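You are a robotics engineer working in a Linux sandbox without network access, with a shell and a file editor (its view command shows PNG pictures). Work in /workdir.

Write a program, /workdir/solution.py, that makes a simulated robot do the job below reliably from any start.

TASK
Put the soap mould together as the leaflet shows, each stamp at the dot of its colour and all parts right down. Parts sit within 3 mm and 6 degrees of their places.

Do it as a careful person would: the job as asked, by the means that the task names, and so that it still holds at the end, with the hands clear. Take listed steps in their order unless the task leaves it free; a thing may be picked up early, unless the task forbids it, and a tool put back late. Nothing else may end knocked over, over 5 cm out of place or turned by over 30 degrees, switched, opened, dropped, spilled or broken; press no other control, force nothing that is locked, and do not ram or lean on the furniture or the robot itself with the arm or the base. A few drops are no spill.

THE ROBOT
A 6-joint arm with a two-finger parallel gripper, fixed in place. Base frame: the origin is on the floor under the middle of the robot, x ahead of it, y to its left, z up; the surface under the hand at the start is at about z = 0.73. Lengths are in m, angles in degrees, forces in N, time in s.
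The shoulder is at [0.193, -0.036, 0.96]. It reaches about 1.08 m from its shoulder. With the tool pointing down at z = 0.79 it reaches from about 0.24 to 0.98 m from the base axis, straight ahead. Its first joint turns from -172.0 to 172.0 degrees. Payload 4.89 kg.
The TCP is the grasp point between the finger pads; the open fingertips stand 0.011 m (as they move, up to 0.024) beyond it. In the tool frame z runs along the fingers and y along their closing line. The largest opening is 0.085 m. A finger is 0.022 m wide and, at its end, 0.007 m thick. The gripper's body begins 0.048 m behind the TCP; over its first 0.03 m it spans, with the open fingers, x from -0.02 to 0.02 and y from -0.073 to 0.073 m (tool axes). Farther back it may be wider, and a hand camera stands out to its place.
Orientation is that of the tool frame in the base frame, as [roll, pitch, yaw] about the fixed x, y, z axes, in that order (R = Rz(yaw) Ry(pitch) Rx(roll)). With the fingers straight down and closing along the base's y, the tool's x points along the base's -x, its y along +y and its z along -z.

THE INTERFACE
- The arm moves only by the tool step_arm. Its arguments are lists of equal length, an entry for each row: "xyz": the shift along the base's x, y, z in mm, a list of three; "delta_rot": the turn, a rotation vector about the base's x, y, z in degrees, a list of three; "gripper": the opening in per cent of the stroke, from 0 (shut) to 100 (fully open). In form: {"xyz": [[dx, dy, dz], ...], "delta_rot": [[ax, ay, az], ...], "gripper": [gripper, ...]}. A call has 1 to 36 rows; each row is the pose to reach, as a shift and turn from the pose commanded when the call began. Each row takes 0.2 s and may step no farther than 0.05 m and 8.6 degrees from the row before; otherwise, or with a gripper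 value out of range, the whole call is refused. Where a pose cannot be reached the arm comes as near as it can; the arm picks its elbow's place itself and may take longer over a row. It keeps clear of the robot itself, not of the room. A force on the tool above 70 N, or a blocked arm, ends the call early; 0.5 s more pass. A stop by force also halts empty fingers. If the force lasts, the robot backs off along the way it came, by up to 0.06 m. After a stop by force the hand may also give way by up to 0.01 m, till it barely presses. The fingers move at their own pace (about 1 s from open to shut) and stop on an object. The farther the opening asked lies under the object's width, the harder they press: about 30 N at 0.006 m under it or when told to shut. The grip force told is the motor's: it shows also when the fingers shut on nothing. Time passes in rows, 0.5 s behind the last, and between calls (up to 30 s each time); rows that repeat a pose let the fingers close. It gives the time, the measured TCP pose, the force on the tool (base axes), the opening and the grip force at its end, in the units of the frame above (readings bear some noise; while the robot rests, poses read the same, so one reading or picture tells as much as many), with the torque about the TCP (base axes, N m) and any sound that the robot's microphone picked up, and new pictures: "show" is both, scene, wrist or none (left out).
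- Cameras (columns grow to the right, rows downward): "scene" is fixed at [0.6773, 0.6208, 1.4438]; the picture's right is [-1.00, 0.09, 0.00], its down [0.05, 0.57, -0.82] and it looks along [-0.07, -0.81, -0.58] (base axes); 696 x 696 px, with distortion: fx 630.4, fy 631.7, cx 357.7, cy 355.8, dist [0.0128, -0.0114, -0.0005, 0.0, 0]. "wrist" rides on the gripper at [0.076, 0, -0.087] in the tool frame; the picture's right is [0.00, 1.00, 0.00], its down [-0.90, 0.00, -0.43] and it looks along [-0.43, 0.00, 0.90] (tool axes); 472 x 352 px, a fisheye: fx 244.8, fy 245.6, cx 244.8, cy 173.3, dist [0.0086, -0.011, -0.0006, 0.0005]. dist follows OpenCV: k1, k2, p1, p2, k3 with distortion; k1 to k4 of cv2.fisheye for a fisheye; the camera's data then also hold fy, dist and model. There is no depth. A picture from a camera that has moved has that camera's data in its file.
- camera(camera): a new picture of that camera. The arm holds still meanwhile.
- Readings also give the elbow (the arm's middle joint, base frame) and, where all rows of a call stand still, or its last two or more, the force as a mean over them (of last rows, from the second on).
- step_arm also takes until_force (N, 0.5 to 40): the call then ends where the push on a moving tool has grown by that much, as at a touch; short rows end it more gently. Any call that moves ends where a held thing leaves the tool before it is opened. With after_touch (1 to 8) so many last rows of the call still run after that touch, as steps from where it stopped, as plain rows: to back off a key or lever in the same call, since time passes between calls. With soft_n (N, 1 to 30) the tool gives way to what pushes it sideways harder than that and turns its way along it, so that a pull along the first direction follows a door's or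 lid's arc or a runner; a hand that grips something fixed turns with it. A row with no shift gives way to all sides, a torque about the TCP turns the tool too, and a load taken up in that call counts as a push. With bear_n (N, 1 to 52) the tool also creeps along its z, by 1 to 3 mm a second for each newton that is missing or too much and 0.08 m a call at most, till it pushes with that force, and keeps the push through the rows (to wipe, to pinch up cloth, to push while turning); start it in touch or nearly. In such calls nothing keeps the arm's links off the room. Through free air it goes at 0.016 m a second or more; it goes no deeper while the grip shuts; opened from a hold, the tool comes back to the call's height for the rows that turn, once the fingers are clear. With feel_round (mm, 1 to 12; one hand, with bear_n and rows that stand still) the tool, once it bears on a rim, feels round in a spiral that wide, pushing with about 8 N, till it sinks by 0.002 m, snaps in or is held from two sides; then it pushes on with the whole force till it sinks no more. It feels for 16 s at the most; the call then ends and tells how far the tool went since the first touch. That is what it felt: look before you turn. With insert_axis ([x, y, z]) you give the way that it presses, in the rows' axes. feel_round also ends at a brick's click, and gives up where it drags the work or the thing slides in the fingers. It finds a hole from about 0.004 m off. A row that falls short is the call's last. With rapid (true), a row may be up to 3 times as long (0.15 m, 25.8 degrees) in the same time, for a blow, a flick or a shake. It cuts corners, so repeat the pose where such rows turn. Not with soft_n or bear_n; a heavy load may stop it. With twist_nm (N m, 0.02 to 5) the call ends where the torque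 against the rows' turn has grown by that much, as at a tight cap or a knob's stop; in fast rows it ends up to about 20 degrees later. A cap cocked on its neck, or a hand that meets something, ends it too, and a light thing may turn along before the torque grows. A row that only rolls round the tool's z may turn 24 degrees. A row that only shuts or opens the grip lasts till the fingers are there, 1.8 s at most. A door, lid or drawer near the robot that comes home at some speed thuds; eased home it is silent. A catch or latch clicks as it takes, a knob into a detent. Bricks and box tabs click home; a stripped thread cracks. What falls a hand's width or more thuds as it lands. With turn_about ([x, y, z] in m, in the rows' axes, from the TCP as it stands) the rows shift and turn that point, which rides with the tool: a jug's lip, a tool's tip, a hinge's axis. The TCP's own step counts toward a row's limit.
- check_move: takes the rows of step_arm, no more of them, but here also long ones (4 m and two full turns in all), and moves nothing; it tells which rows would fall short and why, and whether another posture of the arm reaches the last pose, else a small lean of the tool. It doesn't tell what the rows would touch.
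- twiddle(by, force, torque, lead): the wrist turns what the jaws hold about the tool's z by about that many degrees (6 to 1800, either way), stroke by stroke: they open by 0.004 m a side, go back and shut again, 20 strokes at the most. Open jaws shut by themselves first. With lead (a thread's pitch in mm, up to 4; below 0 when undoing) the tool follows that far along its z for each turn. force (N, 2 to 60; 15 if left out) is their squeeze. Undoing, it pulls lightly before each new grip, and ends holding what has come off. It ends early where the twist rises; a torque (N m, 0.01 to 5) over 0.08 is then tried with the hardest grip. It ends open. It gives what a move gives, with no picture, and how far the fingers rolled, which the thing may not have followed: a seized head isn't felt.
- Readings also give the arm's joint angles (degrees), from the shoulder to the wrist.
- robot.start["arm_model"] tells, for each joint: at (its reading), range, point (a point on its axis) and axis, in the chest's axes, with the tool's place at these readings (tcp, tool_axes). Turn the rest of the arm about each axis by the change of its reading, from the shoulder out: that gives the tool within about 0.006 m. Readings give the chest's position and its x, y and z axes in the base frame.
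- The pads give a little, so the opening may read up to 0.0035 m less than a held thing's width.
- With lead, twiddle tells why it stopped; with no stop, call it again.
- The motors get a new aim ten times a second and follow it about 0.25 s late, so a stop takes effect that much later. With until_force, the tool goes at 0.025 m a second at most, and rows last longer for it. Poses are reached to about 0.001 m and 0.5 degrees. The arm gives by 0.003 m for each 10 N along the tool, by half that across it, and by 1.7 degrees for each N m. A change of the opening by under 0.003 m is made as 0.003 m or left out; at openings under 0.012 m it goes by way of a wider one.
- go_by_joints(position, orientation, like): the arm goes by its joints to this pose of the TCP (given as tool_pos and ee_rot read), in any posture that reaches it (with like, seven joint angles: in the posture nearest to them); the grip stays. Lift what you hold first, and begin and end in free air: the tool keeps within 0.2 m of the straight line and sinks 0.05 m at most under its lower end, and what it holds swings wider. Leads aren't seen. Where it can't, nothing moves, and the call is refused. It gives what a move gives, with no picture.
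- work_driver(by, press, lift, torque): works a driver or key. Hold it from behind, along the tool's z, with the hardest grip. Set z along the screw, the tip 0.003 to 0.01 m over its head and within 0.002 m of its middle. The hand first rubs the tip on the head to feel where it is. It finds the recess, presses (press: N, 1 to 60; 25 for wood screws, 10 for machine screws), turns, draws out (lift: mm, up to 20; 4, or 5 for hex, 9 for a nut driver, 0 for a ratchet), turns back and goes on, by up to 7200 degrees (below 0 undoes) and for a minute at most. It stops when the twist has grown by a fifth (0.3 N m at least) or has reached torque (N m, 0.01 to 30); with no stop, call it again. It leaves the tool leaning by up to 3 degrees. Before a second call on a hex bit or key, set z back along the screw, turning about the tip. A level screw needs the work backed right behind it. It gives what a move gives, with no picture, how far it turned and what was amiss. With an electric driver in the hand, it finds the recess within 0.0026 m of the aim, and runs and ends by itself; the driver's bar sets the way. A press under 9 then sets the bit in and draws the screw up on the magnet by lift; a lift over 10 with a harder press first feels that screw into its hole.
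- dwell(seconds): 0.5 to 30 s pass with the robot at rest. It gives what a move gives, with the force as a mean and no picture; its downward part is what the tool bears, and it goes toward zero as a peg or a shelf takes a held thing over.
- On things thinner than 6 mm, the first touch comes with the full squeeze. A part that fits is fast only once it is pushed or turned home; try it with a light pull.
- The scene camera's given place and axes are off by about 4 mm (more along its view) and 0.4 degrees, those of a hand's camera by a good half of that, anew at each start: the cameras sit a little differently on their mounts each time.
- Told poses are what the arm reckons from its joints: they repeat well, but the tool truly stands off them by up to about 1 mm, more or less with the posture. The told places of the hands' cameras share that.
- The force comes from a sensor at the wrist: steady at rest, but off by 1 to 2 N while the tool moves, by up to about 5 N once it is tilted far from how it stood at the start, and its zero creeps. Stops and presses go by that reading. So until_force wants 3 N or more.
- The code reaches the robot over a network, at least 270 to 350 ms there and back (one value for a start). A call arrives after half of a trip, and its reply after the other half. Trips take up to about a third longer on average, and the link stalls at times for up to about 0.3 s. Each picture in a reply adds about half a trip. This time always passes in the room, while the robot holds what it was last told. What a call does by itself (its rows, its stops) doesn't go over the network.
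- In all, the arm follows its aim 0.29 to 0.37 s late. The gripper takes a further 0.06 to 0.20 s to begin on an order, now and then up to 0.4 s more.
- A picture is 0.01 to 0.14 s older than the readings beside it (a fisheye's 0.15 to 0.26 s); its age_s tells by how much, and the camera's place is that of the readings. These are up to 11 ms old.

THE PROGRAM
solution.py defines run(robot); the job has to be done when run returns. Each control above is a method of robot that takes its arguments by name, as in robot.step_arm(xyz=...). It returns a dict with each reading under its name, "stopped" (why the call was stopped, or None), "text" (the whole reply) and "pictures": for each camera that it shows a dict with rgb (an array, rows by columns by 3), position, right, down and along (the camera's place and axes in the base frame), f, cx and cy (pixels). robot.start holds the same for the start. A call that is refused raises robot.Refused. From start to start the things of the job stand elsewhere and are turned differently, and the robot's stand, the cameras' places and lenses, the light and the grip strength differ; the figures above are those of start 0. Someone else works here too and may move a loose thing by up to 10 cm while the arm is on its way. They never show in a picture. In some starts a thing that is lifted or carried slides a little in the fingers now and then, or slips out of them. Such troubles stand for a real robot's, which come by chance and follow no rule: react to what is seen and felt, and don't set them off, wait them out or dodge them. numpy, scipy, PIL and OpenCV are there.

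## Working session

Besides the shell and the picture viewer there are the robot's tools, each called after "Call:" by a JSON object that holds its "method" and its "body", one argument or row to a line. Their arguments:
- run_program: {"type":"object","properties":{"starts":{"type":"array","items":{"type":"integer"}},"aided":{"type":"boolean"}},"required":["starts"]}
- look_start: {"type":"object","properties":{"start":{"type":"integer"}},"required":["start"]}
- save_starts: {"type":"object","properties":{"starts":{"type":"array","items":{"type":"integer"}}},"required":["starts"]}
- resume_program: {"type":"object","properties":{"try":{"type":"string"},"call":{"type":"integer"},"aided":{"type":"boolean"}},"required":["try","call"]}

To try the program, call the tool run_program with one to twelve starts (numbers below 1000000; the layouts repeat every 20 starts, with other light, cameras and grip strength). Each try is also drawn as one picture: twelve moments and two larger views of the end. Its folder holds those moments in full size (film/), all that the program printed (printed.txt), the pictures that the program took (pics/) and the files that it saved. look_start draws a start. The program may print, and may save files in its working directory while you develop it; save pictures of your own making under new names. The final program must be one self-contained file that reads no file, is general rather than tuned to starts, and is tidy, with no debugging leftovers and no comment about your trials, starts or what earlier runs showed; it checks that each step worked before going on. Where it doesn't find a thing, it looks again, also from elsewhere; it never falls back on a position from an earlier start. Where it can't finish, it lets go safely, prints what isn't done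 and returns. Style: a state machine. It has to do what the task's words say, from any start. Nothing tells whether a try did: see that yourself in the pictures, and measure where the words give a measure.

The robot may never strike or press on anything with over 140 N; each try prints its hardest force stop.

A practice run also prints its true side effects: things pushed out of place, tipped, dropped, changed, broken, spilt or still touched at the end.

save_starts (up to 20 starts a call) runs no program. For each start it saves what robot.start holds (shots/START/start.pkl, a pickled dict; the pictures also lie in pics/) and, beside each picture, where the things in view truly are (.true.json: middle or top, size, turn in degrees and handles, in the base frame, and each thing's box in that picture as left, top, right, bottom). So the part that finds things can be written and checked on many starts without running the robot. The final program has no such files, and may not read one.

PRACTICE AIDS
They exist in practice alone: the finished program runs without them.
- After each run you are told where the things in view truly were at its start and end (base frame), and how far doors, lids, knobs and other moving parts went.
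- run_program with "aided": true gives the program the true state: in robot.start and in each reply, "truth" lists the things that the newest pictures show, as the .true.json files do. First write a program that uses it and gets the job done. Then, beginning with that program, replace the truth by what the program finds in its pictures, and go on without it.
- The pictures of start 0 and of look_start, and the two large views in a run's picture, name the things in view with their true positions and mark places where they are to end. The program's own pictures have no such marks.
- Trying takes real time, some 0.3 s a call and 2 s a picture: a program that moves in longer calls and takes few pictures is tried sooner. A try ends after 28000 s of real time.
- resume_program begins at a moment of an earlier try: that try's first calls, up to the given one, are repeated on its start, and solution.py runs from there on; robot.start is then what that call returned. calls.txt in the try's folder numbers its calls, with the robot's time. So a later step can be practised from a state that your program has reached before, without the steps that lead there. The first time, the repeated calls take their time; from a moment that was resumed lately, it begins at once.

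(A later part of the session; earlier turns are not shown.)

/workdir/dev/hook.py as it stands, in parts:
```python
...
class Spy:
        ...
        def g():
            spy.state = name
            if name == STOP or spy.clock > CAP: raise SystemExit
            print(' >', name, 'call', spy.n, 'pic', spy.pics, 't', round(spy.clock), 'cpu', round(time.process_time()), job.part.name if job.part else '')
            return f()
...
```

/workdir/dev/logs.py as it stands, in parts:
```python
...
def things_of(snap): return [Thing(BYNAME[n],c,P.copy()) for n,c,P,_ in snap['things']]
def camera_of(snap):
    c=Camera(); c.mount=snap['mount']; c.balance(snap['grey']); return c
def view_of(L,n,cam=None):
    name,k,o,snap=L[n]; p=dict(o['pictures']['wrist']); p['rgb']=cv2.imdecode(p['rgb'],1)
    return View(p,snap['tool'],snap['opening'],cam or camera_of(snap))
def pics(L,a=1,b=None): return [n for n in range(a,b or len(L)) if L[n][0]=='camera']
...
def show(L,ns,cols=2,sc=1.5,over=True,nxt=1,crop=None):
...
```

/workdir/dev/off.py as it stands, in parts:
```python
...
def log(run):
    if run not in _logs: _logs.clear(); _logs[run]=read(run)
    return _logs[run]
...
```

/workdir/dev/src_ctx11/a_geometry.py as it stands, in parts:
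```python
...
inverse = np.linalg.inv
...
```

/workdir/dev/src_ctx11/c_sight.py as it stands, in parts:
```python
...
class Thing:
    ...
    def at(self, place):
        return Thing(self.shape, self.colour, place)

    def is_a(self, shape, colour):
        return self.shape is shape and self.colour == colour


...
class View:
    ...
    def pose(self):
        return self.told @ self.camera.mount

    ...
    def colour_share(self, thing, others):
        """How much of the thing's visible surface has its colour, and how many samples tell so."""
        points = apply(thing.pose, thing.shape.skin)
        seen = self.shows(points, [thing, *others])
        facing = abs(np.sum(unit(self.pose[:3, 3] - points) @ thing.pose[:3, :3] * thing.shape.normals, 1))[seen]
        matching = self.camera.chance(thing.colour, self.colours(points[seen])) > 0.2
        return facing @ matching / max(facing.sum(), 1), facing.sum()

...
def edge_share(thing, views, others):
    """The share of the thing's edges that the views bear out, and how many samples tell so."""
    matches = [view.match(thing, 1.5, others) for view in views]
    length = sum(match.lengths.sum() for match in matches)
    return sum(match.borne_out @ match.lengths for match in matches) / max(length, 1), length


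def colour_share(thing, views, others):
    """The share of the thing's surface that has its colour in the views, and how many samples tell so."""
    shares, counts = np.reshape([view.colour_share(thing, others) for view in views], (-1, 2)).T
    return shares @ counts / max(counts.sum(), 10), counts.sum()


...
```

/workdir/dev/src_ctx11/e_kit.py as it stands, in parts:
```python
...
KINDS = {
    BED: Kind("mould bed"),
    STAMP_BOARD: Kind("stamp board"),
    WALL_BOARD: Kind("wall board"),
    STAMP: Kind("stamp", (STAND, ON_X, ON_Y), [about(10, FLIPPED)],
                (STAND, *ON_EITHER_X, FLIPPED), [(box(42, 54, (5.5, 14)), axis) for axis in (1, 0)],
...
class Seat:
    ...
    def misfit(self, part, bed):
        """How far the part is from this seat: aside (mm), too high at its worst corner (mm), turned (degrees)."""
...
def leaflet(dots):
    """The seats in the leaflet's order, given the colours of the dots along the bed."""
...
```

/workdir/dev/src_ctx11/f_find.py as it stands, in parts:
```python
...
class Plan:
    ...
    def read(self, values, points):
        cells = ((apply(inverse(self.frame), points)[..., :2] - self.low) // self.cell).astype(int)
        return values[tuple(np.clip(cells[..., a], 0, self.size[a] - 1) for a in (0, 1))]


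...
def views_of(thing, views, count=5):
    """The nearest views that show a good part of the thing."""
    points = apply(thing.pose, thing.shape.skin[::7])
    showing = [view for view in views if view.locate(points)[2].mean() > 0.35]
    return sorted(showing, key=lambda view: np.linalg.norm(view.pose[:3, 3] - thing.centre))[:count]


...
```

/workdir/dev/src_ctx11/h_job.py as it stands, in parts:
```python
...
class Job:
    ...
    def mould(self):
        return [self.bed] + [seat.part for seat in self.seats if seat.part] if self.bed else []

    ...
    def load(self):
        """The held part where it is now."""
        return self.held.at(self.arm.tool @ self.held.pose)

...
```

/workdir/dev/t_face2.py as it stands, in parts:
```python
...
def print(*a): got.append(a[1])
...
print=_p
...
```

View /workdir/runs/027_start132/film.png

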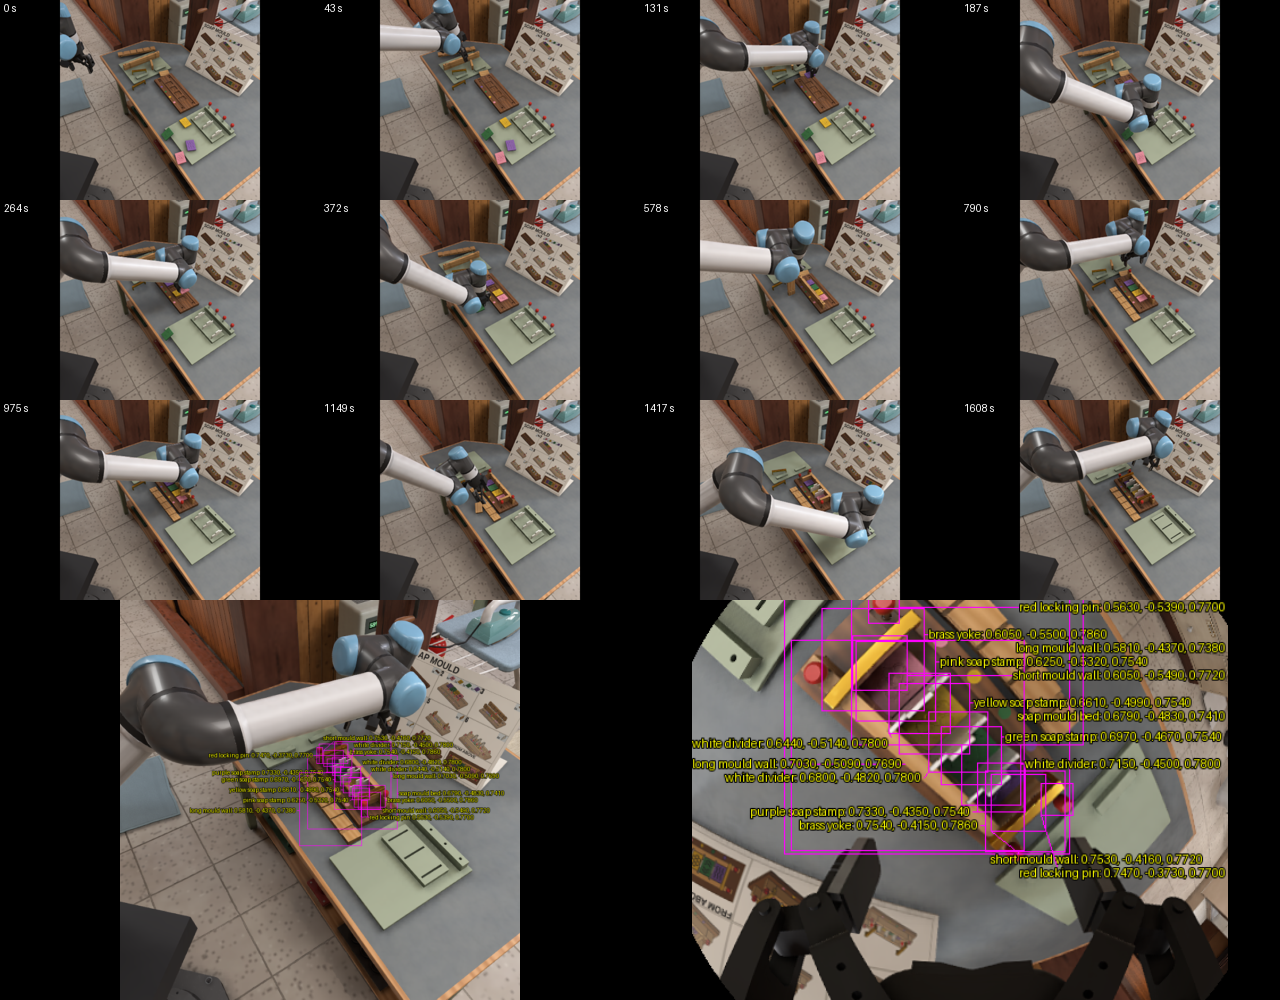

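```bash
cd /workdir; cat > dev/t_132.py <<'EOF'
exec(open('/workdir/dev/off.py').read())
L=log('027_start132')
for n in range(280,350):
    name,k,o,s=L[n]
    if name=='camera':
        print(n,s['state'],[(t['name'][:4],np.round(np.array(t['centre'])*1000,1).tolist(),t.get('tilt')) for t in o['truth'] if 'long' in t['name'] or 'bed' in t['name']])
    elif n>=326: print(n,s['state'],o['clock'],np.round(o['tool_pos'],3),o['ft_force'],(o['stopped'] or '')[:40],[l for l in o['text'].split('\n') if 'sound' in l or 'heard' in l])
show(L,pics(L,329,346),cols=3,sc=1.2,over=False)
EOF
python3 dev/t_132.py; sed -n '276,$p' runs/027_start132/log.txt | grep -v "near\|^ > \(lift\|carry\|pick\|line_up\|choose\|inspect\)\|costs\|plan\|grip" | cut -c1-160 | tail -90
```

```text
281 verify [('soap', [680.0, -486.0, 741.0], 0), ('long', [704.0, -511.0, 769.0], 0), ('long', [655.0, -459.0, 769.0], 0)]
285 verify [('soap', [680.0, -486.0, 741.0], 0), ('long', [704.0, -511.0, 769.0], 0), ('long', [655.0, -459.0, 769.0], 0)]
287 verify [('soap', [680.0, -486.0, 741.0], 0), ('long', [704.0, -511.0, 769.0], 0), ('long', [655.0, -459.0, 769.0], 0)]
289 inspect [('soap', [680.0, -486.0, 741.0], 0), ('long', [704.0, -511.0, 769.0], 0), ('long', [655.0, -459.0, 769.0], 0)]
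291 inspect [('soap', [680.0, -486.0, 741.0], 0), ('long', [704.0, -511.0, 769.0], 0), ('long', [655.0, -459.0, 769.0], 0)]
294 pick [('soap', [680.0, -486.0, 741.0], 0), ('long', [704.0, -511.0, 769.0], 0), ('long', [655.0, -459.0, 769.0], 0)]
296 pick [('soap', [680.0, -486.0, 741.0], 0), ('long', [704.0, -511.0, 769.0], 0), ('long', [655.0, -459.0, 769.0], 0)]
300 carry [('soap', [680.0, -486.0, 741.0], 0), ('long', [704.0, -511.0, 769.0], 0), ('long', [655.0, -459.0, 769.0], 0)]
302 line_up [('soap', [680.0, -486.0, 741.0], 0), ('long', [704.0, -511.0, 769.0], 0), ('long', [655.0, -459.0, 769.0], 0)]
304 line_up [('soap', [680.0, -486.0, 741.0], 0), ('long', [704.0, -511.0, 769.0], 0), ('long', [655.0, -459.0, 769.0], 0)]
311 verify [('soap', [680.0, -486.0, 741.0], 0), ('long', [704.0, -512.0, 769.0], 0), ('long', [655.0, -459.0, 769.0], 0)]
314 verify [('soap', [680.0, -486.0, 741.0], 0), ('long', [704.0, -512.0, 769.0], 0), ('long', [655.0, -459.0, 769.0], 0)]
316 verify [('soap', [680.0, -486.0, 741.0], 0), ('long', [704.0, -512.0, 769.0], 0), ('long', [655.0, -459.0, 769.0], 0)]
318 inspect [('soap', [680.0, -486.0, 741.0], 0), ('long', [704.0, -512.0, 769.0], 0), ('long', [655.0, -459.0, 769.0], 0)]
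320 inspect [('soap', [680.0, -486.0, 741.0], 0), ('long', [704.0, -512.0, 769.0], 0), ('long', [655.0, -459.0, 769.0], 0)]
323 pick [('soap', [680.0, -486.0, 741.0], 0), ('long', [704.0, -512.0, 769.0], 0), ('long', [655.0, -459.0, 769.0], 0)]
325 pick [('soap', [680.0, -486.0, 741.0], 0), ('long', [704.0, -512.0, 769.0], 0), ('long', [655.0, -459.0, 769.0], 0)]
326 pick 750.7 [ 0.46 -0.8   0.82] [-0.1, -1.0, 1.2]  []
327 lift 753.5 [ 0.46 -0.8   0.86] [-0.4, -0.3, 0.1]  []
328 lift 754.9 [ 0.46 -0.8   0.91] [-0.1, -1.0, 0.3]  []
329 carry [('soap', [680.0, -486.0, 741.0], 0), ('long', [704.0, -512.0, 769.0], 0), ('long', [655.0, -459.0, 769.0], 0)]
330 carry 760.1 [ 0.8  -0.43  0.91] [-0.5, -0.9, 0.8]  []
331 line_up [('soap', [680.0, -486.0, 741.0], 0), ('long', [704.0, -512.0, 769.0], 0), ('long', [655.0, -459.0, 769.0], 0)]
332 line_up 763.0 [ 0.8  -0.43  0.88] [0.0, -0.8, 1.0]  []
333 line_up [('soap', [680.0, -486.0, 741.0], 0), ('long', [704.0, -512.0, 769.0], 0), ('long', [655.0, -459.0, 769.0], 0)]
334 line_up 765.4 [ 0.8  -0.43  0.88] [0.1, -0.8, 1.0]  []
335 insert 766.8 [ 0.8  -0.43  0.88] [-0.1, -0.7, 1.0]  []
336 insert 775.1 [ 0.8  -0.43  0.84] [0.0, -0.4, 1.2]  []
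337 insert 781.2 [ 0.8  -0.43  0.82] [-1.3, -0.2, 4.5]  []
338 insert 783.5 [ 0.8  -0.43  0.82] [-0.4, -0.7, 1.0]  []
339 insert 785.3 [ 0.8  -0.43  0.86] [-0.3, -0.5, 0.5]  []
340 verify [('soap', [679.0, -483.0, 741.0], 0), ('long', [703.0, -509.0, 769.0], 0), ('long', [581.0, -436.0, 738.0], 90)]
341 verify 788.1 [ 0.8  -0.43  0.86] [-0.5, -0.4, 0.4]  []
342 verify 789.9 [ 0.76 -0.45  0.9 ] [-0.4, -0.6, 0.4]  []
343 verify [('soap', [679.0, -483.0, 741.0], 0), ('long', [703.0, -509.0, 769.0], 0), ('long', [581.0, -436.0, 738.0], 90)]
344 verify 793.0 [ 0.71 -0.48  0.85] [0.6, -0.2, -0.2]  []
345 verify [('soap', [679.0, -483.0, 741.0], 0), ('long', [703.0, -509.0, 769.0], 0), ('long', [581.0, -436.0, 738.0], 90)]
346 inspect 800.6 [ 0.49 -0.73  0.9 ] [0.3, -0.3, 0.7]  []
347 inspect [('soap', [679.0, -483.0, 741.0], 0), ('long', [703.0, -509.0, 769.0], 0), ('long', [581.0, -436.0, 738.0], 90)]
348 inspect 803.7 [ 0.55 -0.69  0.91] [-0.7, -1.8, 1.8]  []
349 inspect [('soap', [679.0, -483.0, 741.0], 0), ('long', [703.0, -509.0, 769.0], 0), ('long', [581.0, -436.0, 738.0], 90)]
   bed 0.62 [ 0.2  0.1 -0. ]
   bed 0.6 [-0.1  0.2  0. ]
 > insert call 392 pic 137 t 898 cpu 109 pin
   in -3.7 [ 0.3 -0.3  0. ]
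 > verify call 397 pic 137 t 917 cpu 109 pin
   bed 0.66 [-0.2 -0.4 -0. ]
   sits 0.31 [0.13 0.   0.  ] rival 0.57 [ 1.29 -3.07  0.19] col 0.99
   inspect 0.84 [ 872. -289.  762.] [ 0. -0.  1.]
   bed 0.56 [-0. -0.  0.]
   bed 0.54 [-0.   0.2 -0. ]
 > insert call 422 pic 147 t 981 cpu 128 short wall
   in 0.2 [-0.   0.4 -0.1]
 > verify call 427 pic 147 t 997 cpu 128 short wall
   bed 0.61 [-0.  -0.1  0. ]
   sits 0.82 [ 0.3  -0.    0.28] rival 0.88 [ 0.43 -0.44  0.33] col 0.83
   inspect 0.78 [ 828. -385.  742.] [-0.97 -0.04 -0.25]
 > set_down call 455 pic 157 t 1088 cpu 164 short wall
   down 16.6
set_down: the place is not free (stopped in row 3: the force on the tool changed by as much as was asked; the commanded pose now lies on the row's line, as far 
 > recover call 457 pic 158 t 1090 cpu 164 short wall
 > set_down call 461 pic 159 t 1113 cpu 176 short wall
   down 16.2
   inspect 0.76 [ 537. -414.  745.] [-0.96  0.13  0.26]
 > set_down call 488 pic 167 t 1179 cpu 189 short wall
   down 0.4
   inspect 0.78 [ 537. -414.  750.] [-0. -0.  1.]
   HELD 3.0 [-0.  -0.   1.8  0.  -1.1 -0. ]
   bed 0.6 [ 0.2 -0.4  0.1]
   bed 0.6 [-0.1  0.1  0.1]
 > insert call 514 pic 175 t 1232 cpu 193 short wall
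   in -1.2 [-0.1 -0.7 -0.2]
 > verify call 519 pic 175 t 1249 cpu 193 short wall
   bed 0.63 [ 0.1  0.2 -0.1]
   sits 0.89 [ 0.42 -0.    0.11] rival 0.94 [ 0.81 -0.25  0.2 ] col 0.74
   inspect 0.88 [ 510. -643.  769.] [ 0. -0.  1.]
   bed 0.54 [-0.1 -0.1  0. ]
   bed 0.54 [-0.2  0.1 -0.1]
 > insert call 545 pic 185 t 1299 cpu 199 divider
   in -0.2 [ 0.1  0.2 -0. ]
 > verify call 550 pic 185 t 1315 cpu 200 divider
   bed 0.6 [0.2 0.1 0. ]
   sits 0.77 [ 0.4  -0.    0.19] rival 0.83 [ 0.57 -0.41  0.25] col 0.32
   inspect 0.87 [ 464. -689.  769.] [0. 0. 1.]
   bed 0.57 [-0.  0.  0.]
   bed 0.55 [ 0.1 -0.3 -0. ]
 > insert call 576 pic 195 t 1365 cpu 205 divider
   in -0.4 [-0.8  0.2 -0.2]
 > verify call 581 pic 195 t 1381 cpu 205 divider
   bed 0.61 [-0.2  0.2 -0. ]
   sits 0.88 [0.62 0.   0.21] rival 0.89 [ 0.62 -0.03  0.31] col 0.49
   inspect 0.89 [ 418. -735.  770.] [-0.  0.  1.]
   bed 0.57 [-0.2 -0.2  0. ]
   bed 0.54 [ 0.1 -0.2 -0. ]
 > insert call 607 pic 205 t 1436 cpu 213 divider
   in -0.1 [-0.1 -0.4  0.2]
 > verify call 612 pic 205 t 1452 cpu 213 divider
   bed 0.58 [ 0.2  0.6 -0. ]
   sits 0.73 [0.36 0.   0.16] rival 0.77 [0.93 2.33 0.27] col 0.86
   inspect 0.84 [ 684. -254.  745.] [ 0. -0.  1.]
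   bed 0.56 [-0.8 -0.6  0.2]
   bed 0.56 [ 0.4 -0.1  0. ]
 > insert call 638 pic 215 t 1504 cpu 221 yoke
   in -0.5 [ 0.2  0.4 -0.1]
 > verify call 642 pic 215 t 1516 cpu 221 yoke
   bed 0.62 [ 0.   0.2 -0. ]
   sits 0.69 [ 0.01 -0.    0.4 ] rival 0.78 [ 0.16 -0.74  0.44] col 0.98
   inspect 0.79 [ 790. -225.  758.] [0. 0. 1.]
   HELD 1.3 [-0.  -0.   1.2  0.   1.5  0. ]
   bed 0.57 [ 0.1 -0.  -0. ]
   bed 0.54 [-0.2  0.1 -0. ]
 > insert call 667 pic 225 t 1569 cpu 229 yoke
   in -0.5 [-0.4  0.2  0.4]
 > verify call 671 pic 225 t 1581 cpu 229 yoke
   bed 0.6 [ 0.1 -0.1  0. ]
   sits 0.84 [ 0.15 -0.    0.09] rival 0.85 [ 0.36 -0.23  0.08] col 0.93
 > final_check call 677 pic 228 t 1589 cpu 231 
   bed 0.65 [ 0.1  0.2 -0.1]
   seat long wall None 0.12
   seat pin [ 1.84 -2.14  0.09] 0.83
   seat short wall None 0.23
 > finish call 685 pic 232 t 1602 cpu 234 
The mould is put together.
end calls 686 pics 232 t 1607 cpu 234 loose 0 setbacks 1 MB 232
```

View /workdir/dev/a.png

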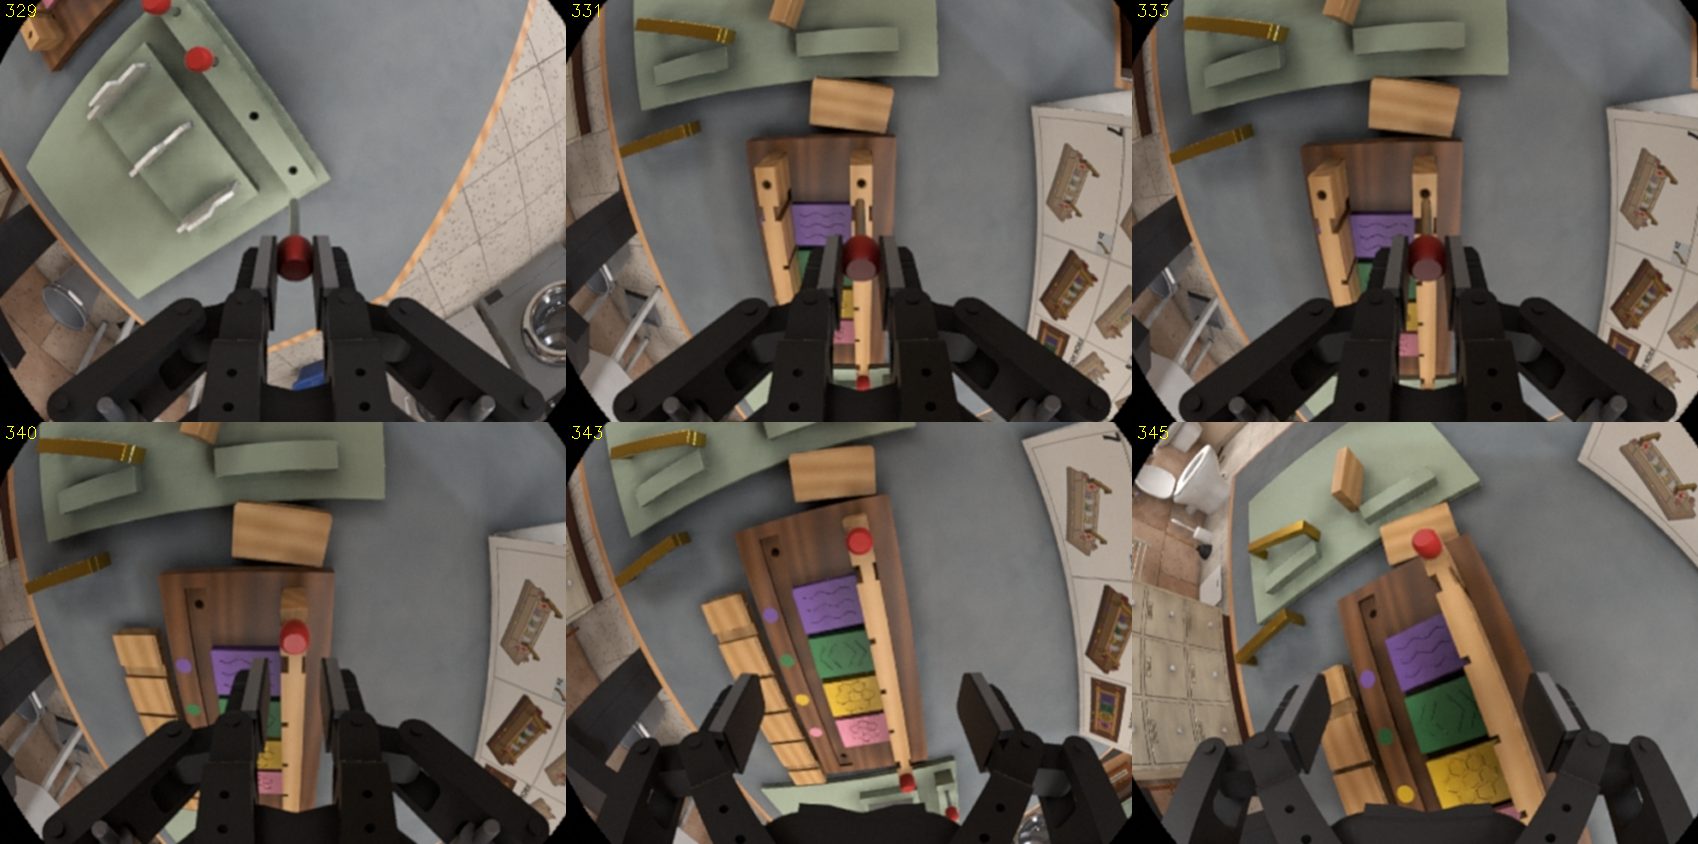

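```bash
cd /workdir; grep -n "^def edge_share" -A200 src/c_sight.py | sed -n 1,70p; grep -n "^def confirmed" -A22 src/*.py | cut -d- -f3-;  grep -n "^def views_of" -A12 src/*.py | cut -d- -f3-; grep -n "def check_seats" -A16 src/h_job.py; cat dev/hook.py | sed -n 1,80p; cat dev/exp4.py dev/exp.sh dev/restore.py
```

```text
278:def edge_share(thing, views, others):
279-    """The share of the thing's edges that the views bear out, and how many samples tell so."""
280-    matches = [view.match(thing, 1.5, others) for view in views]
281-    length = sum(match.lengths.sum() for match in matches)
282-    return sum(match.borne_out @ match.lengths for match in matches) / max(length, 1), length
283-
284-
285-def colour_share(thing, views, others):
286-    """The share of the thing's surface that has its colour in the views, and how many samples tell so."""
287-    shares, counts = np.reshape([view.colour_share(thing, others) for view in views], (-1, 2)).T
288-    return shares @ counts / max(counts.sum(), 10), counts.sum()
289-
290-
291-def best_fit(thing, places, views, others, slack, frame=None):
292-    """Fits the thing closely from each of the places; gives the best share of edges borne out, and that pose."""
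293-    fits = [thing.at(place) for place in places]
294-    for fit in fits:
295-        align([fit], views, others, (2, 2, 1.5), slack, frame)
296-    return max(((edge_share(fit, views, others)[0], fit.pose) for fit in fits), key=lambda fit: fit[0])
297-
298-
299-def traced(thing, view, others):
300-    """The thing's shape with only those edges that the view shows clearly, each just where it is seen.
301-
302-    Fitted to a later view from the same place, it tells how the thing has moved, free of the shape's errors.
303-    """
304-    back = inverse(thing.pose)
305-    match = view.match(thing, 2, others)
306-    seen = match.points + match.pull * (match.offsets / np.sum(match.pull ** 2, 1))[:, None]
307-    clear = match.weights > 0.3
308-    edges = [column[match.rows[clear]] for column in thing.shape.edges(apply(back, view.pose[:3, 3]))]
309-    shape = copy.copy(thing.shape)
310-    shape.edges = lambda eye: (apply(back, seen[clear]), *edges[1:])
311-    return shape
312-
313-
314-
315-
316-def motion_evidence(before, after, view, others):
317-    """How clearly the view shows that traced edges have moved so; positive where it is beyond doubt.
318-
319-    Only edges count that the motion would shift in the picture, and a greater motion needs more of them.
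320-    """
321-    old, new = (view.match(thing, 1.5, others) for thing in (before, after))
322-    _, were, are = np.intersect1d(old.rows, new.rows, return_indices=True)
323-    shifted, found = np.ones(len(old.rows)), np.zeros(len(old.rows))
324-    shifted[were] = abs(np.sum(new.pull[are] * (new.points[are] - old.points[were]), 1)) > 1.3
325-    found[were] = new.borne_out[are]
326-    size = np.linalg.norm(after.centre - before.centre) + gap_between(before.pose, after.pose)[1]
327-    return (old.lengths * shifted) @ (found - 1.6 * old.borne_out - 0.1) - 2.5 - 0.25 * size
328-
329-
330-def motion_in_hand(seen, pads, slants, view, others):
331-    """How traced edges have slid down or swung between the pads, as a motion in the base frame."""
332-    seen = seen.at(seen.pose)
333-    align([seen], [view], others, (2, 2, 1.5), SOFT_PADS, pads)
334-    hanging = pads @ turn("y", np.degrees(np.arctan2(-pads[2, 0], -pads[2, 2])))
335-    fits = [seen.at(hanging @ shift(z=slide) @ turn("y", swing) @ inverse(hanging)
336-                    @ pads @ turn("x", slant) @ inverse(pads) @ seen.pose)
337-            for slide, swing, slant in itertools.product(SLIDES, SWINGS, slants)]
338-    for fit in fits:
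339-        align([fit], [view], others, (2, 2, 1.5), BETWEEN_PADS, hanging)
340-    evidence = [motion_evidence(seen, fit, view, others) for fit in fits]
341-    if DEBUG and max(evidence) > -1.5: print('   HELD' if max(evidence) > 0 else '   held', round(max(evidence), 1), (to_twist(inverse(pads) @ fits[np.argmax(evidence)].pose @ inverse(seen.pose) @ pads) * [1, 1, 1, 57, 57, 57]).round(1))
342-    return fits[np.argmax(evidence)].pose @ inverse(seen.pose) if max(evidence) > 0 else np.eye(4)
src/f_find.py:243:def confirmed(thing, views, others, slack, least=0.28):
    """The thing with its pose refined if the views show it about where it is expected, else None."""
    thing, views = thing.at(thing.pose), views_of(thing, views)
    if not views or is_known(thing, others):
        return None
    align([thing], views, others, NEAR, slack)
    return thing if credit(thing, views, others) > least else None


class Search:
    """Finds things of known shape where several views agree on their colour."""
    FINE, HEIGHT = 2.5, 102

    def __init__(self, views, table, random):
        self.views, self.table, self.random, self.wanted = views, table, random, table.inside > 0
        heights = np.arange(table.cell / 2, self.HEIGHT, table.cell)
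        self.voxels = np.float32(table.points[self.wanted][:, None] + heights[:, None] * UP)
        self.ground = [colour_map(view, ("table", "board", "bed")) for view in views]
        self.on_table = [table.mask(view) for view in views]
        self.pixels = []
        for view in views:
            rows, columns, seen = view.locate(self.voxels)
            self.pixels.append(np.int32(np.where(seen, rows * view.rgb.shape[1] + columns, -1)))
src/f_find.py:108:def views_of(thing, views, count=5):
    """The nearest views that show a good part of the thing."""
    points = apply(thing.pose, thing.shape.skin[::7])
    showing = [view for view in views if view.locate(points)[2].mean() > 0.35]
    return sorted(showing, key=lambda view: np.linalg.norm(view.pose[:3, 3] - thing.centre))[:count]


def plates(things):
    return [thing for thing in things if thing.colour == "board"]


def credit(thing, views, others):
    """How well the views bear out the thing, from 0 to 1: by its edges and its colour, and by not being sunk in."""
305:    def check_seats(self, views):
306-        """Counts those parts as loose again that the views show out of place, or not at all."""
307-        for seat in self.seats:
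308-            if not seat.part or seat.doubts >= 2:
309-                continue
310-            others, near = [thing for thing in self.mould if thing is not seat.part], views_of(seat.part, views)
311-            seen = confirmed(seat.part, near, others, IN_ITS_SEAT, least=0.35)
312-            share, count = colour_share(seat.part, near, others)
313-            if DEBUG and (share < 0.25 or seen and np.any(seat.misfit(seen, self.bed) > (1.5, 1.5, 2))): print('   seat', seat.name, seen and seat.misfit(seen, self.bed), round(share, 2))
314-            if count > 40 and share < 0.08 or seen and np.any(seat.misfit(seen, self.bed) > UNSEATED):
315-                print(f"the {seat.name} may not sit right")
316-                self.loose.append(seat.part)
317-                seat.part, seat.doubts = None, seat.doubts + 1
318-
319-    def gather(self, search, shape, colour, count, earlier):
320-        """Adds the things of one sort to the loose ones: those that lie as expected, then those found anew."""
321-        racked = [(Thing(shape, colour, place), IN_A_RACK) for place in self.racked(shape)]


import resource, pickle, time, traceback
DEBUG = True
np.set_printoptions(suppress=True, precision=2, linewidth=170)
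_print = print; _said = set()
_log = open('log.txt', 'w')
def print(*a):
    t = ' '.join(map(str, a)); _log.write(t + '\n'); _log.flush()
    if not t.startswith(' ') and (len(_said) < 6 or t.startswith(('end', 'The', 'Not'))) and t not in _said: _said.add(t); _print(t[:110])
class Spy:
    def __init__(s, robot):
        s.r = robot; s.start = robot.start; s.Refused = robot.Refused; s.f = open('log0.pkl', 'wb'); s.chunk = 0; s.n = 0; s.tabled = False; s.pics = 0; s.clock = 0
        pickle.dump(robot.start, s.f)
    def __getattr__(s, name):
        def call(**k):
            o = getattr(s.r, name)(**k); s.n += 1; c = dict(o); s.clock = o.get('clock', s.clock); j = s.job
            if o.get('pictures'):
                s.pics += 1
                c['pictures'] = {n: dict(p, rgb=cv2.imencode('.png', p['rgb'])[1]) for n, p in o['pictures'].items()}
            if j.table and not s.tabled: s.tabled = True; pickle.dump(j.table.__dict__, open('table.pkl', 'wb'))
            snap = dict(things=[(KINDS[t.shape].name, t.colour, t.pose.copy(), t is j.part) for t in j.mould + j.boards + j.loose], held=j.held and j.held.pose.copy(),
                        mount=j.camera.mount, grey=j.camera.grey, state=s.state, tool=j.arm.tool, opening=j.arm.opening, move=j.move and (j.move.grasp, j.move.width, j.move.target, j.move.seat and j.seats.index(j.move.seat)))
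            if s.f.tell() > 30e6: s.f.close(); s.chunk += 1; s.f = open(f'log{s.chunk}.pkl', 'wb')
            pickle.dump((name, k, c, snap), s.f); s.f.flush()
            return o
        return call
def run(robot):
    spy = Spy(robot); job = spy.job = Job(spy)
    def wrap(name):
        f = getattr(job, name)
        def g():
            spy.state = name
            if name == STOP or spy.clock > CAP: raise SystemExit
            print(' >', name, 'call', spy.n, 'pic', spy.pics, 't', round(spy.clock), 'cpu', round(time.process_time()), job.part.name if job.part else '')
            return f()
        g.__name__ = name; setattr(job, name, g)
    for name in STATES.split(): wrap(name)
    try: job.run()
    except SystemExit: pass
    except Exception: print(traceback.format_exc()[-150:]); _log.write(traceback.format_exc())
    print('end calls', spy.n, 'pics', spy.pics, 't', round(spy.clock), 'cpu', round(time.process_time()), 'loose', len(job.loose), 'setbacks', job.setbacks, 'MB', resource.getrusage(0).ru_maxrss // 1024)
    pickle.dump(('end', {}, {}, dict(things=[(KINDS[t.shape].name, t.colour, t.pose.copy(), False) for t in job.mould + job.boards + job.loose])), spy.f); spy.f.close()
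CAP = 2700
STATES = 'find_bed calibrate survey choose inspect shove pick lift carry set_down line_up insert verify final_check refind_bed recover finish'
def run(robot):
    job = restore(robot, '024_start105', 191); state = job.inspect
    for i in range(45):
        print(' >', state.__name__)
        try: state = state()
        except Setback as e:
            print('SETBACK', e); job.in_a_row += 1; job.misses += 1; state = e.then or job.recover
        if state.__name__ in ('pick', 'choose'): print('  TRUE', [(t['centre'], t['tilt']) for t in job.robot.pic.get('truth', []) if 'purple' in t['name']])
        if not any(t.colour == 'purple' for t in job.loose) and any(t.colour == 'purple' for t in job.mould): break
#!/bin/bash
cat /workdir/src/*.py /workdir/dev/restore.py /workdir/dev/$1 > /workdir/solution.py; python3 -m py_compile /workdir/solution.py


import pickle, time, traceback
DEBUG = True
np.set_printoptions(suppress=True, precision=2, linewidth=170)
BYNAME = {k.name: s for s, k in KINDS.items()}
def read_log(run):
    import glob; L = []
    for fn in sorted(glob.glob(f'/workdir/runs/{run}/log*.pkl'), key=lambda s: (len(s), s)):
        f = open(fn, 'rb')
        while True:
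            try: L.append(pickle.load(f))
            except Exception: break
    return L
def restore(robot, run, call):
    L = read_log(run); snap = L[call + 1][3]
    class R:
        start = L[0]; Refused = robot.Refused
        def step_arm(s, **k): s.last = robot.step_arm(**k); return s.last
        def camera(s, **k): s.pic = robot.camera(**k); return s.pic
    job = Job(R()); job.arm._read([c for c in L[1:call + 1] if c[0] == 'step_arm'][-1][2])
    job.arm.jaws = [c for c in L[1:call + 1] if c[0] == 'step_arm'][-1][1]['gripper'][-1] * .85
    job.camera.mount = snap['mount']; job.camera.balance(snap['grey'])
    job.table = Table.__new__(Table); job.table.__dict__ = pickle.load(open(f'/workdir/runs/{run}/table.pkl', 'rb')); job.frame = job.table.frame
    T = [Thing(BYNAME[n], c, P) for n, c, P, _ in snap['things']]; job.bed = T[0]
    k = min(i for i, t in enumerate(T) if t.colour == 'board')
    job.boards = [t for t in T if t.colour == 'board']; job.loose = [t for t in T[k:] if t.colour != 'board']
    last = [t for t in L[-2][3]['things'] if t[0] == 'stamp']
    B = L[-2][3]['things'][0][2]
    job.seats = leaflet([t[1] for t in sorted(last, key=lambda t: (inverse(B) @ t[2])[0, 3])])
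    for t in T[1:k]: min((s for s in job.seats if t.is_a(s.shape, s.colour)), key=lambda s: s.misfit(t, job.bed)[0]).part = t
    job.part = next((t for t, r in zip(T, snap['things']) if r[3]), None)
    if snap['held'] is not None: job.held = job.part.at(snap['held'])
    return job
```

```bash
cd /workdir; grep -n "def colour_share" -A16 src/c_sight.py | head -24; grep -n "^def credit" -A12 src/f_find.py; cat > dev/t_gone.py <<'EOF'
import sys
exec(open('/workdir/dev/off.py').read())
runs=sorted(r for r in os.listdir('runs') if r[:3] in ('023','024','027'))[int(sys.argv[1])::2]
out=[]
for run in runs:
    L=log(run); N=len(L)-2
    last=[t for t in L[-2][3]['things'] if t[0]=='stamp']; B=L[-2][3]['things'][0][2]
    seats=leaflet([t[1] for t in sorted(last,key=lambda t:(inverse(B)@t[2])[0,3])])
    cam=camera_of(L[N][3]); n=1; bed0=None
    for m in pics(L,1,N):
        b=[np.array(t['centre'])*1000 for t in L[m][2]['truth'] if 'bed' in t['name']]
        if b:
            if bed0 is not None and np.linalg.norm(b[0]-bed0)>2: print(run,m,L[m][3]['state'],'BED MOVED',b[0]-bed0)
            bed0=b[0]
    while n<N:
        st=L[n][3]['state']; m=n
        while m<N and L[m][3]['state']==st: m+=1
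        ps=pics(L,n,m)
        if st in ('verify','final_check','line_up') and ps:
            if st=='line_up': ps=ps[:1]
            snap=L[ps[-1]+1][3]; T=things_of(snap); k=min(i for i,t in enumerate(T) if t.colour=='board'); mould=T[:k]; bed=T[0]
            extra=[t for t,r in zip(T[k:],snap['things'][k:]) if r[3]]
            if st=='line_up' and snap['held'] is not None: extra=[extra[0].at(L[ps[0]][3]['tool']@snap['held'])]
            views=[view_of(L,p,cam) for p in ps]
            filled=[min((s for s in seats if t.is_a(s.shape,s.colour)),key=lambda s:s.misfit(t,bed)[0]) for t in mould[1:]]
            empty=[s for s in seats if s not in filled]
            ghosts=[Thing(s.shape,s.colour,bed.pose@s.place) for s in empty if s.step==empty[0].step]
            ghosts=[g for g in ghosts if all(np.linalg.norm((g.centre-t.centre)[:2])>25 for t in T[k:]+extra)]
            for t in mould[1:]+ghosts:
                oth=[o for o in mould+extra if o is not t]; near=views_of(t,views)
                out.append((run,ps[0],st,KINDS[t.shape].name,t in mould,*edge_share(t,near,oth),*colour_share(t,near,oth)))
        n=m
pickle.dump(out,open(f'dev/gone{sys.argv[1]}.pkl','wb'))
EOF
time (python3 dev/t_gone.py 0 & python3 dev/t_gone.py 1; wait)
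```

```text
165:    def colour_share(self, thing, others):
166-        """How much of the thing's visible surface has its colour, and how many samples tell so."""
167-        points = apply(thing.pose, thing.shape.skin)
168-        seen = self.shows(points, [thing, *others])
169-        facing = abs(np.sum(unit(self.pose[:3, 3] - points) @ thing.pose[:3, :3] * thing.shape.normals, 1))[seen]
170-        matching = self.camera.chance(thing.colour, self.colours(points[seen])) > 0.2
171-        return facing @ matching / max(facing.sum(), 1), facing.sum()
172-
173-    def match(self, thing, reach, others):
174-        """Looks for the thing's edges within reach pixels of where they should be.
175-
176-        Far searches go by the colour's border, near ones by contrast.
177-        """
178-        to_camera = inverse(self.pose) @ thing.pose
179-        edges = thing.shape.edges(inverse(to_camera)[:3, 3])
180-        keep = self.shows(apply(thing.pose, edges[0] + 0.3 * edges[2]), others) & (edges[3] | (reach < 4))
181-        points, along, outward, outline, numbers = (column[keep] for column in edges)
--
285:def colour_share(thing, views, others):
286-    """The share of the thing's surface that has its colour in the views, and how many samples tell so."""
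287-    shares, counts = np.reshape([view.colour_share(thing, others) for view in views], (-1, 2)).T
288-    return shares @ counts / max(counts.sum(), 10), counts.sum()
289-
290-
119:def credit(thing, views, others):
120-    """How well the views bear out the thing, from 0 to 1: by its edges and its colour, and by not being sunk in."""
121-    gaps = [box_gaps((inverse(board.pose) @ thing.pose)[None], thing.shape.solids, board.shape.solids[:1])[0]
122-            for board in plates(others)]
123-    sunk = -min([lowest(thing.pose[None], thing.shape.solids)[0] - TABLE_Z, *gaps])
124-    return (edge_share(thing, views, others)[0] * colour_share(thing, views, others)[0] ** 2
125-            * np.interp(sunk, (5, 12), (1, 0.3)))
126-
127-
128-def support_gap(thing, others):
129-    """How far the thing floats above all that could carry it; negative where it sinks in."""
130-    gaps = [box_gaps((inverse(other.pose) @ thing.pose)[None], thing.shape.solids, other.shape.boxes)[0]
131-            for other in others]
027_start132 340 verify BED MOVED [-1.  3.  0.]
real	1m8.620s
user	2m13.960s
sys	0m1.527s
```

```bash
cd /workdir; cat > dev/t_gone2.py <<'EOF'
import pickle,numpy as np
np.set_printoptions(suppress=True,precision=2,linewidth=190)
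D=pickle.load(open('dev/gone0.pkl','rb'))+pickle.load(open('dev/gone1.pkl','rb'))
bad=[d for d in D if d[0]=='027_start132' and d[1]>=340 and d[3]=='long wall']
for d in bad[:10]+bad[-2:]: print(d[1:5],np.array(d[5:]))
D=[d for d in D if not(d[0]=='027_start132' and d[1]>=340)]
for st in ('verify','final_check','line_up'):
  for k in ('stamp','long wall','pin','short wall','divider','yoke'):
    for pres in (True,False):
        A=np.array([d[5:] for d in D if d[2]==st and d[3]==k and d[4]==pres]).reshape(-1,4)
        B=A[(A[:,3]>(8 if k=='pin' else 40))]
        if len(B):
            q=(0,1,5,50) if pres else (50,90,99,100)
            print(st[:6],k.ljust(10),'there' if pres else 'GONE ',len(A),len(B),'edge',np.percentile(B[:,0],q),'col',np.percentile(B[:,2],q),'prod',np.percentile(B[:,0]*B[:,2],q),'n',np.median(A[:,[1,3]],0).round())
EOF
python3 dev/t_gone2.py
```

```text
(340, 'verify', 'long wall', True) [  0.82 354.12   0.92 195.57]
(340, 'verify', 'long wall', True) [  0.3  305.6    0.11 244.13]
(360, 'line_up', 'long wall', True) [  0.82 113.12   0.84 155.78]
(360, 'line_up', 'long wall', True) [  0.31 205.93   0.07 193.73]
(369, 'verify', 'long wall', True) [  0.77 458.15   0.75 433.12]
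(369, 'verify', 'long wall', True) [  0.2  544.87   0.05 412.48]
(389, 'line_up', 'long wall', True) [  0.84 182.54   0.75 201.41]
(389, 'line_up', 'long wall', True) [  0.18 211.39   0.05 187.61]
(398, 'verify', 'long wall', True) [  0.81 573.     0.72 502.99]
(398, 'verify', 'long wall', True) [  0.23 593.27   0.09 406.3 ]
(679, 'final_check', 'long wall', True) [  0.78 703.57   0.78 598.06]
(679, 'final_check', 'long wall', True) [  0.23 700.45   0.12 568.6 ]
verify stamp      there 1818 1720 edge [0.24 0.37 0.47 0.69] col [0.37 0.61 0.69 0.95] prod [0.16 0.26 0.38 0.64] n [129. 265.]
verify stamp      GONE  177 170 edge [0.15 0.23 0.28 0.31] col [0.   0.   0.03 0.03] prod [0.   0.   0.   0.01] n [221. 330.]
verify long wall  there 729 729 edge [0.43 0.54 0.62 0.78] col [0.62 0.64 0.69 0.8 ] prod [0.35 0.42 0.49 0.62] n [536. 357.]
verify long wall  GONE  88 88 edge [0.15 0.21 0.27 0.35] col [0.06 0.14 0.22 0.23] prod [0.01 0.02 0.05 0.05] n [665. 350.]
verify pin        there 1103 1016 edge [0.26 0.34 0.41 0.61] col [0.31 0.68 0.81 0.94] prod [0.23 0.32 0.39 0.56] n [58. 62.]
verify pin        GONE  293 208 edge [0.24 0.36 0.47 0.5 ] col [0.   0.   0.   0.01] prod [0. 0. 0. 0.] n [27. 47.]
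verify short wall there 377 375 edge [0.16 0.34 0.46 0.75] col [0.07 0.18 0.3  0.58] prod [0.04 0.09 0.16 0.43] n [128. 197.]
verify short wall GONE  87 74 edge [0.32 0.47 0.55 0.61] col [0.18 0.29 0.39 0.42] prod [0.06 0.1  0.15 0.17] n [ 88. 201.]
verify divider    there 343 343 edge [0.37 0.4  0.5  0.77] col [0.18 0.19 0.25 0.63] prod [0.09 0.14 0.17 0.46] n [151. 173.]
verify divider    GONE  174 174 edge [0.21 0.3  0.37 0.4 ] col [0.   0.   0.01 0.01] prod [0. 0. 0. 0.] n [145. 209.]
verify yoke       there 87 87 edge [0.44 0.44 0.49 0.68] col [0.88 0.89 0.91 0.96] prod [0.4  0.43 0.47 0.66] n [312. 214.]
verify yoke       GONE  83 83 edge [0.31 0.4  0.5  0.55] col [0.04 0.1  0.13 0.14] prod [0.01 0.04 0.05 0.05] n [251. 201.]
final_ stamp      there 116 116 edge [0.45 0.46 0.51 0.66] col [0.54 0.56 0.6  0.76] prod [0.32 0.34 0.35 0.5 ] n [104. 263.]
final_ long wall  there 58 58 edge [0.66 0.66 0.68 0.79] col [0.77 0.77 0.77 0.84] prod [0.53 0.55 0.57 0.64] n [686. 522.]
final_ pin        there 116 116 edge [0.39 0.41 0.48 0.63] col [0.8  0.82 0.83 0.92] prod [0.36 0.39 0.45 0.57] n [73. 98.]
final_ short wall there 58 58 edge [0.34 0.34 0.38 0.62] col [0.17 0.18 0.24 0.37] prod [0.1  0.11 0.13 0.23] n [102. 152.]
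final_ divider    there 87 87 edge [0.51 0.59 0.62 0.8 ] col [0.21 0.23 0.33 0.61] prod [0.14 0.18 0.24 0.49] n [165. 254.]
final_ yoke       there 58 58 edge [0.4  0.42 0.46 0.68] col [0.81 0.82 0.84 0.92] prod [0.36 0.37 0.4  0.62] n [359. 300.]
line_u stamp      there 1708 1261 edge [0.1  0.34 0.46 0.74] col [0.51 0.6  0.75 0.97] prod [0.08 0.28 0.4  0.7 ] n [35. 92.]
line_u stamp      GONE  178 121 edge [0.08 0.17 0.26 0.3 ] col [0.   0.   0.02 0.02] prod [0. 0. 0. 0.] n [72. 91.]
line_u long wall  there 673 632 edge [0.47 0.57 0.66 0.83] col [0.55 0.6  0.66 0.79] prod [0.36 0.42 0.48 0.65] n [188. 143.]
line_u long wall  GONE  30 30 edge [0.14 0.19 0.25 0.26] col [0.04 0.11 0.19 0.2 ] prod [0.01 0.02 0.03 0.03] n [212. 121.]
line_u pin        there 987 719 edge [0.21 0.31 0.39 0.64] col [0.5  0.79 0.82 0.92] prod [0.21 0.29 0.37 0.58] n [16. 26.]
line_u pin        GONE  179 92 edge [0.32 0.49 0.66 0.71] col [0.   0.   0.   0.02] prod [0.   0.   0.   0.01] n [ 9. 12.]
line_u short wall there 319 260 edge [0.21 0.29 0.45 0.82] col [0.22 0.32 0.4  0.57] prod [0.08 0.13 0.21 0.45] n [47. 82.]
line_u short wall GONE  29 29 edge [0.25 0.45 0.51 0.51] col [0.24 0.29 0.47 0.48] prod [0.07 0.12 0.13 0.14] n [ 42. 101.]
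line_u divider    there 261 260 edge [0.   0.36 0.52 0.82] col [0.16 0.18 0.2  0.46] prod [0.   0.1  0.15 0.36] n [49. 76.]
line_u divider    GONE  87 87 edge [0.2  0.25 0.28 0.28] col [0.   0.   0.01 0.01] prod [0. 0. 0. 0.] n [51. 49.]
line_u yoke       there 29 29 edge [0.41 0.41 0.43 0.68] col [0.81 0.81 0.82 0.91] prod [0.36 0.36 0.39 0.61] n [99. 80.]
line_u yoke       GONE  29 29 edge [0.4  0.49 0.56 0.57] col [0.08 0.15 0.17 0.17] prod [0.03 0.06 0.08 0.08] n [100.  80.]
```

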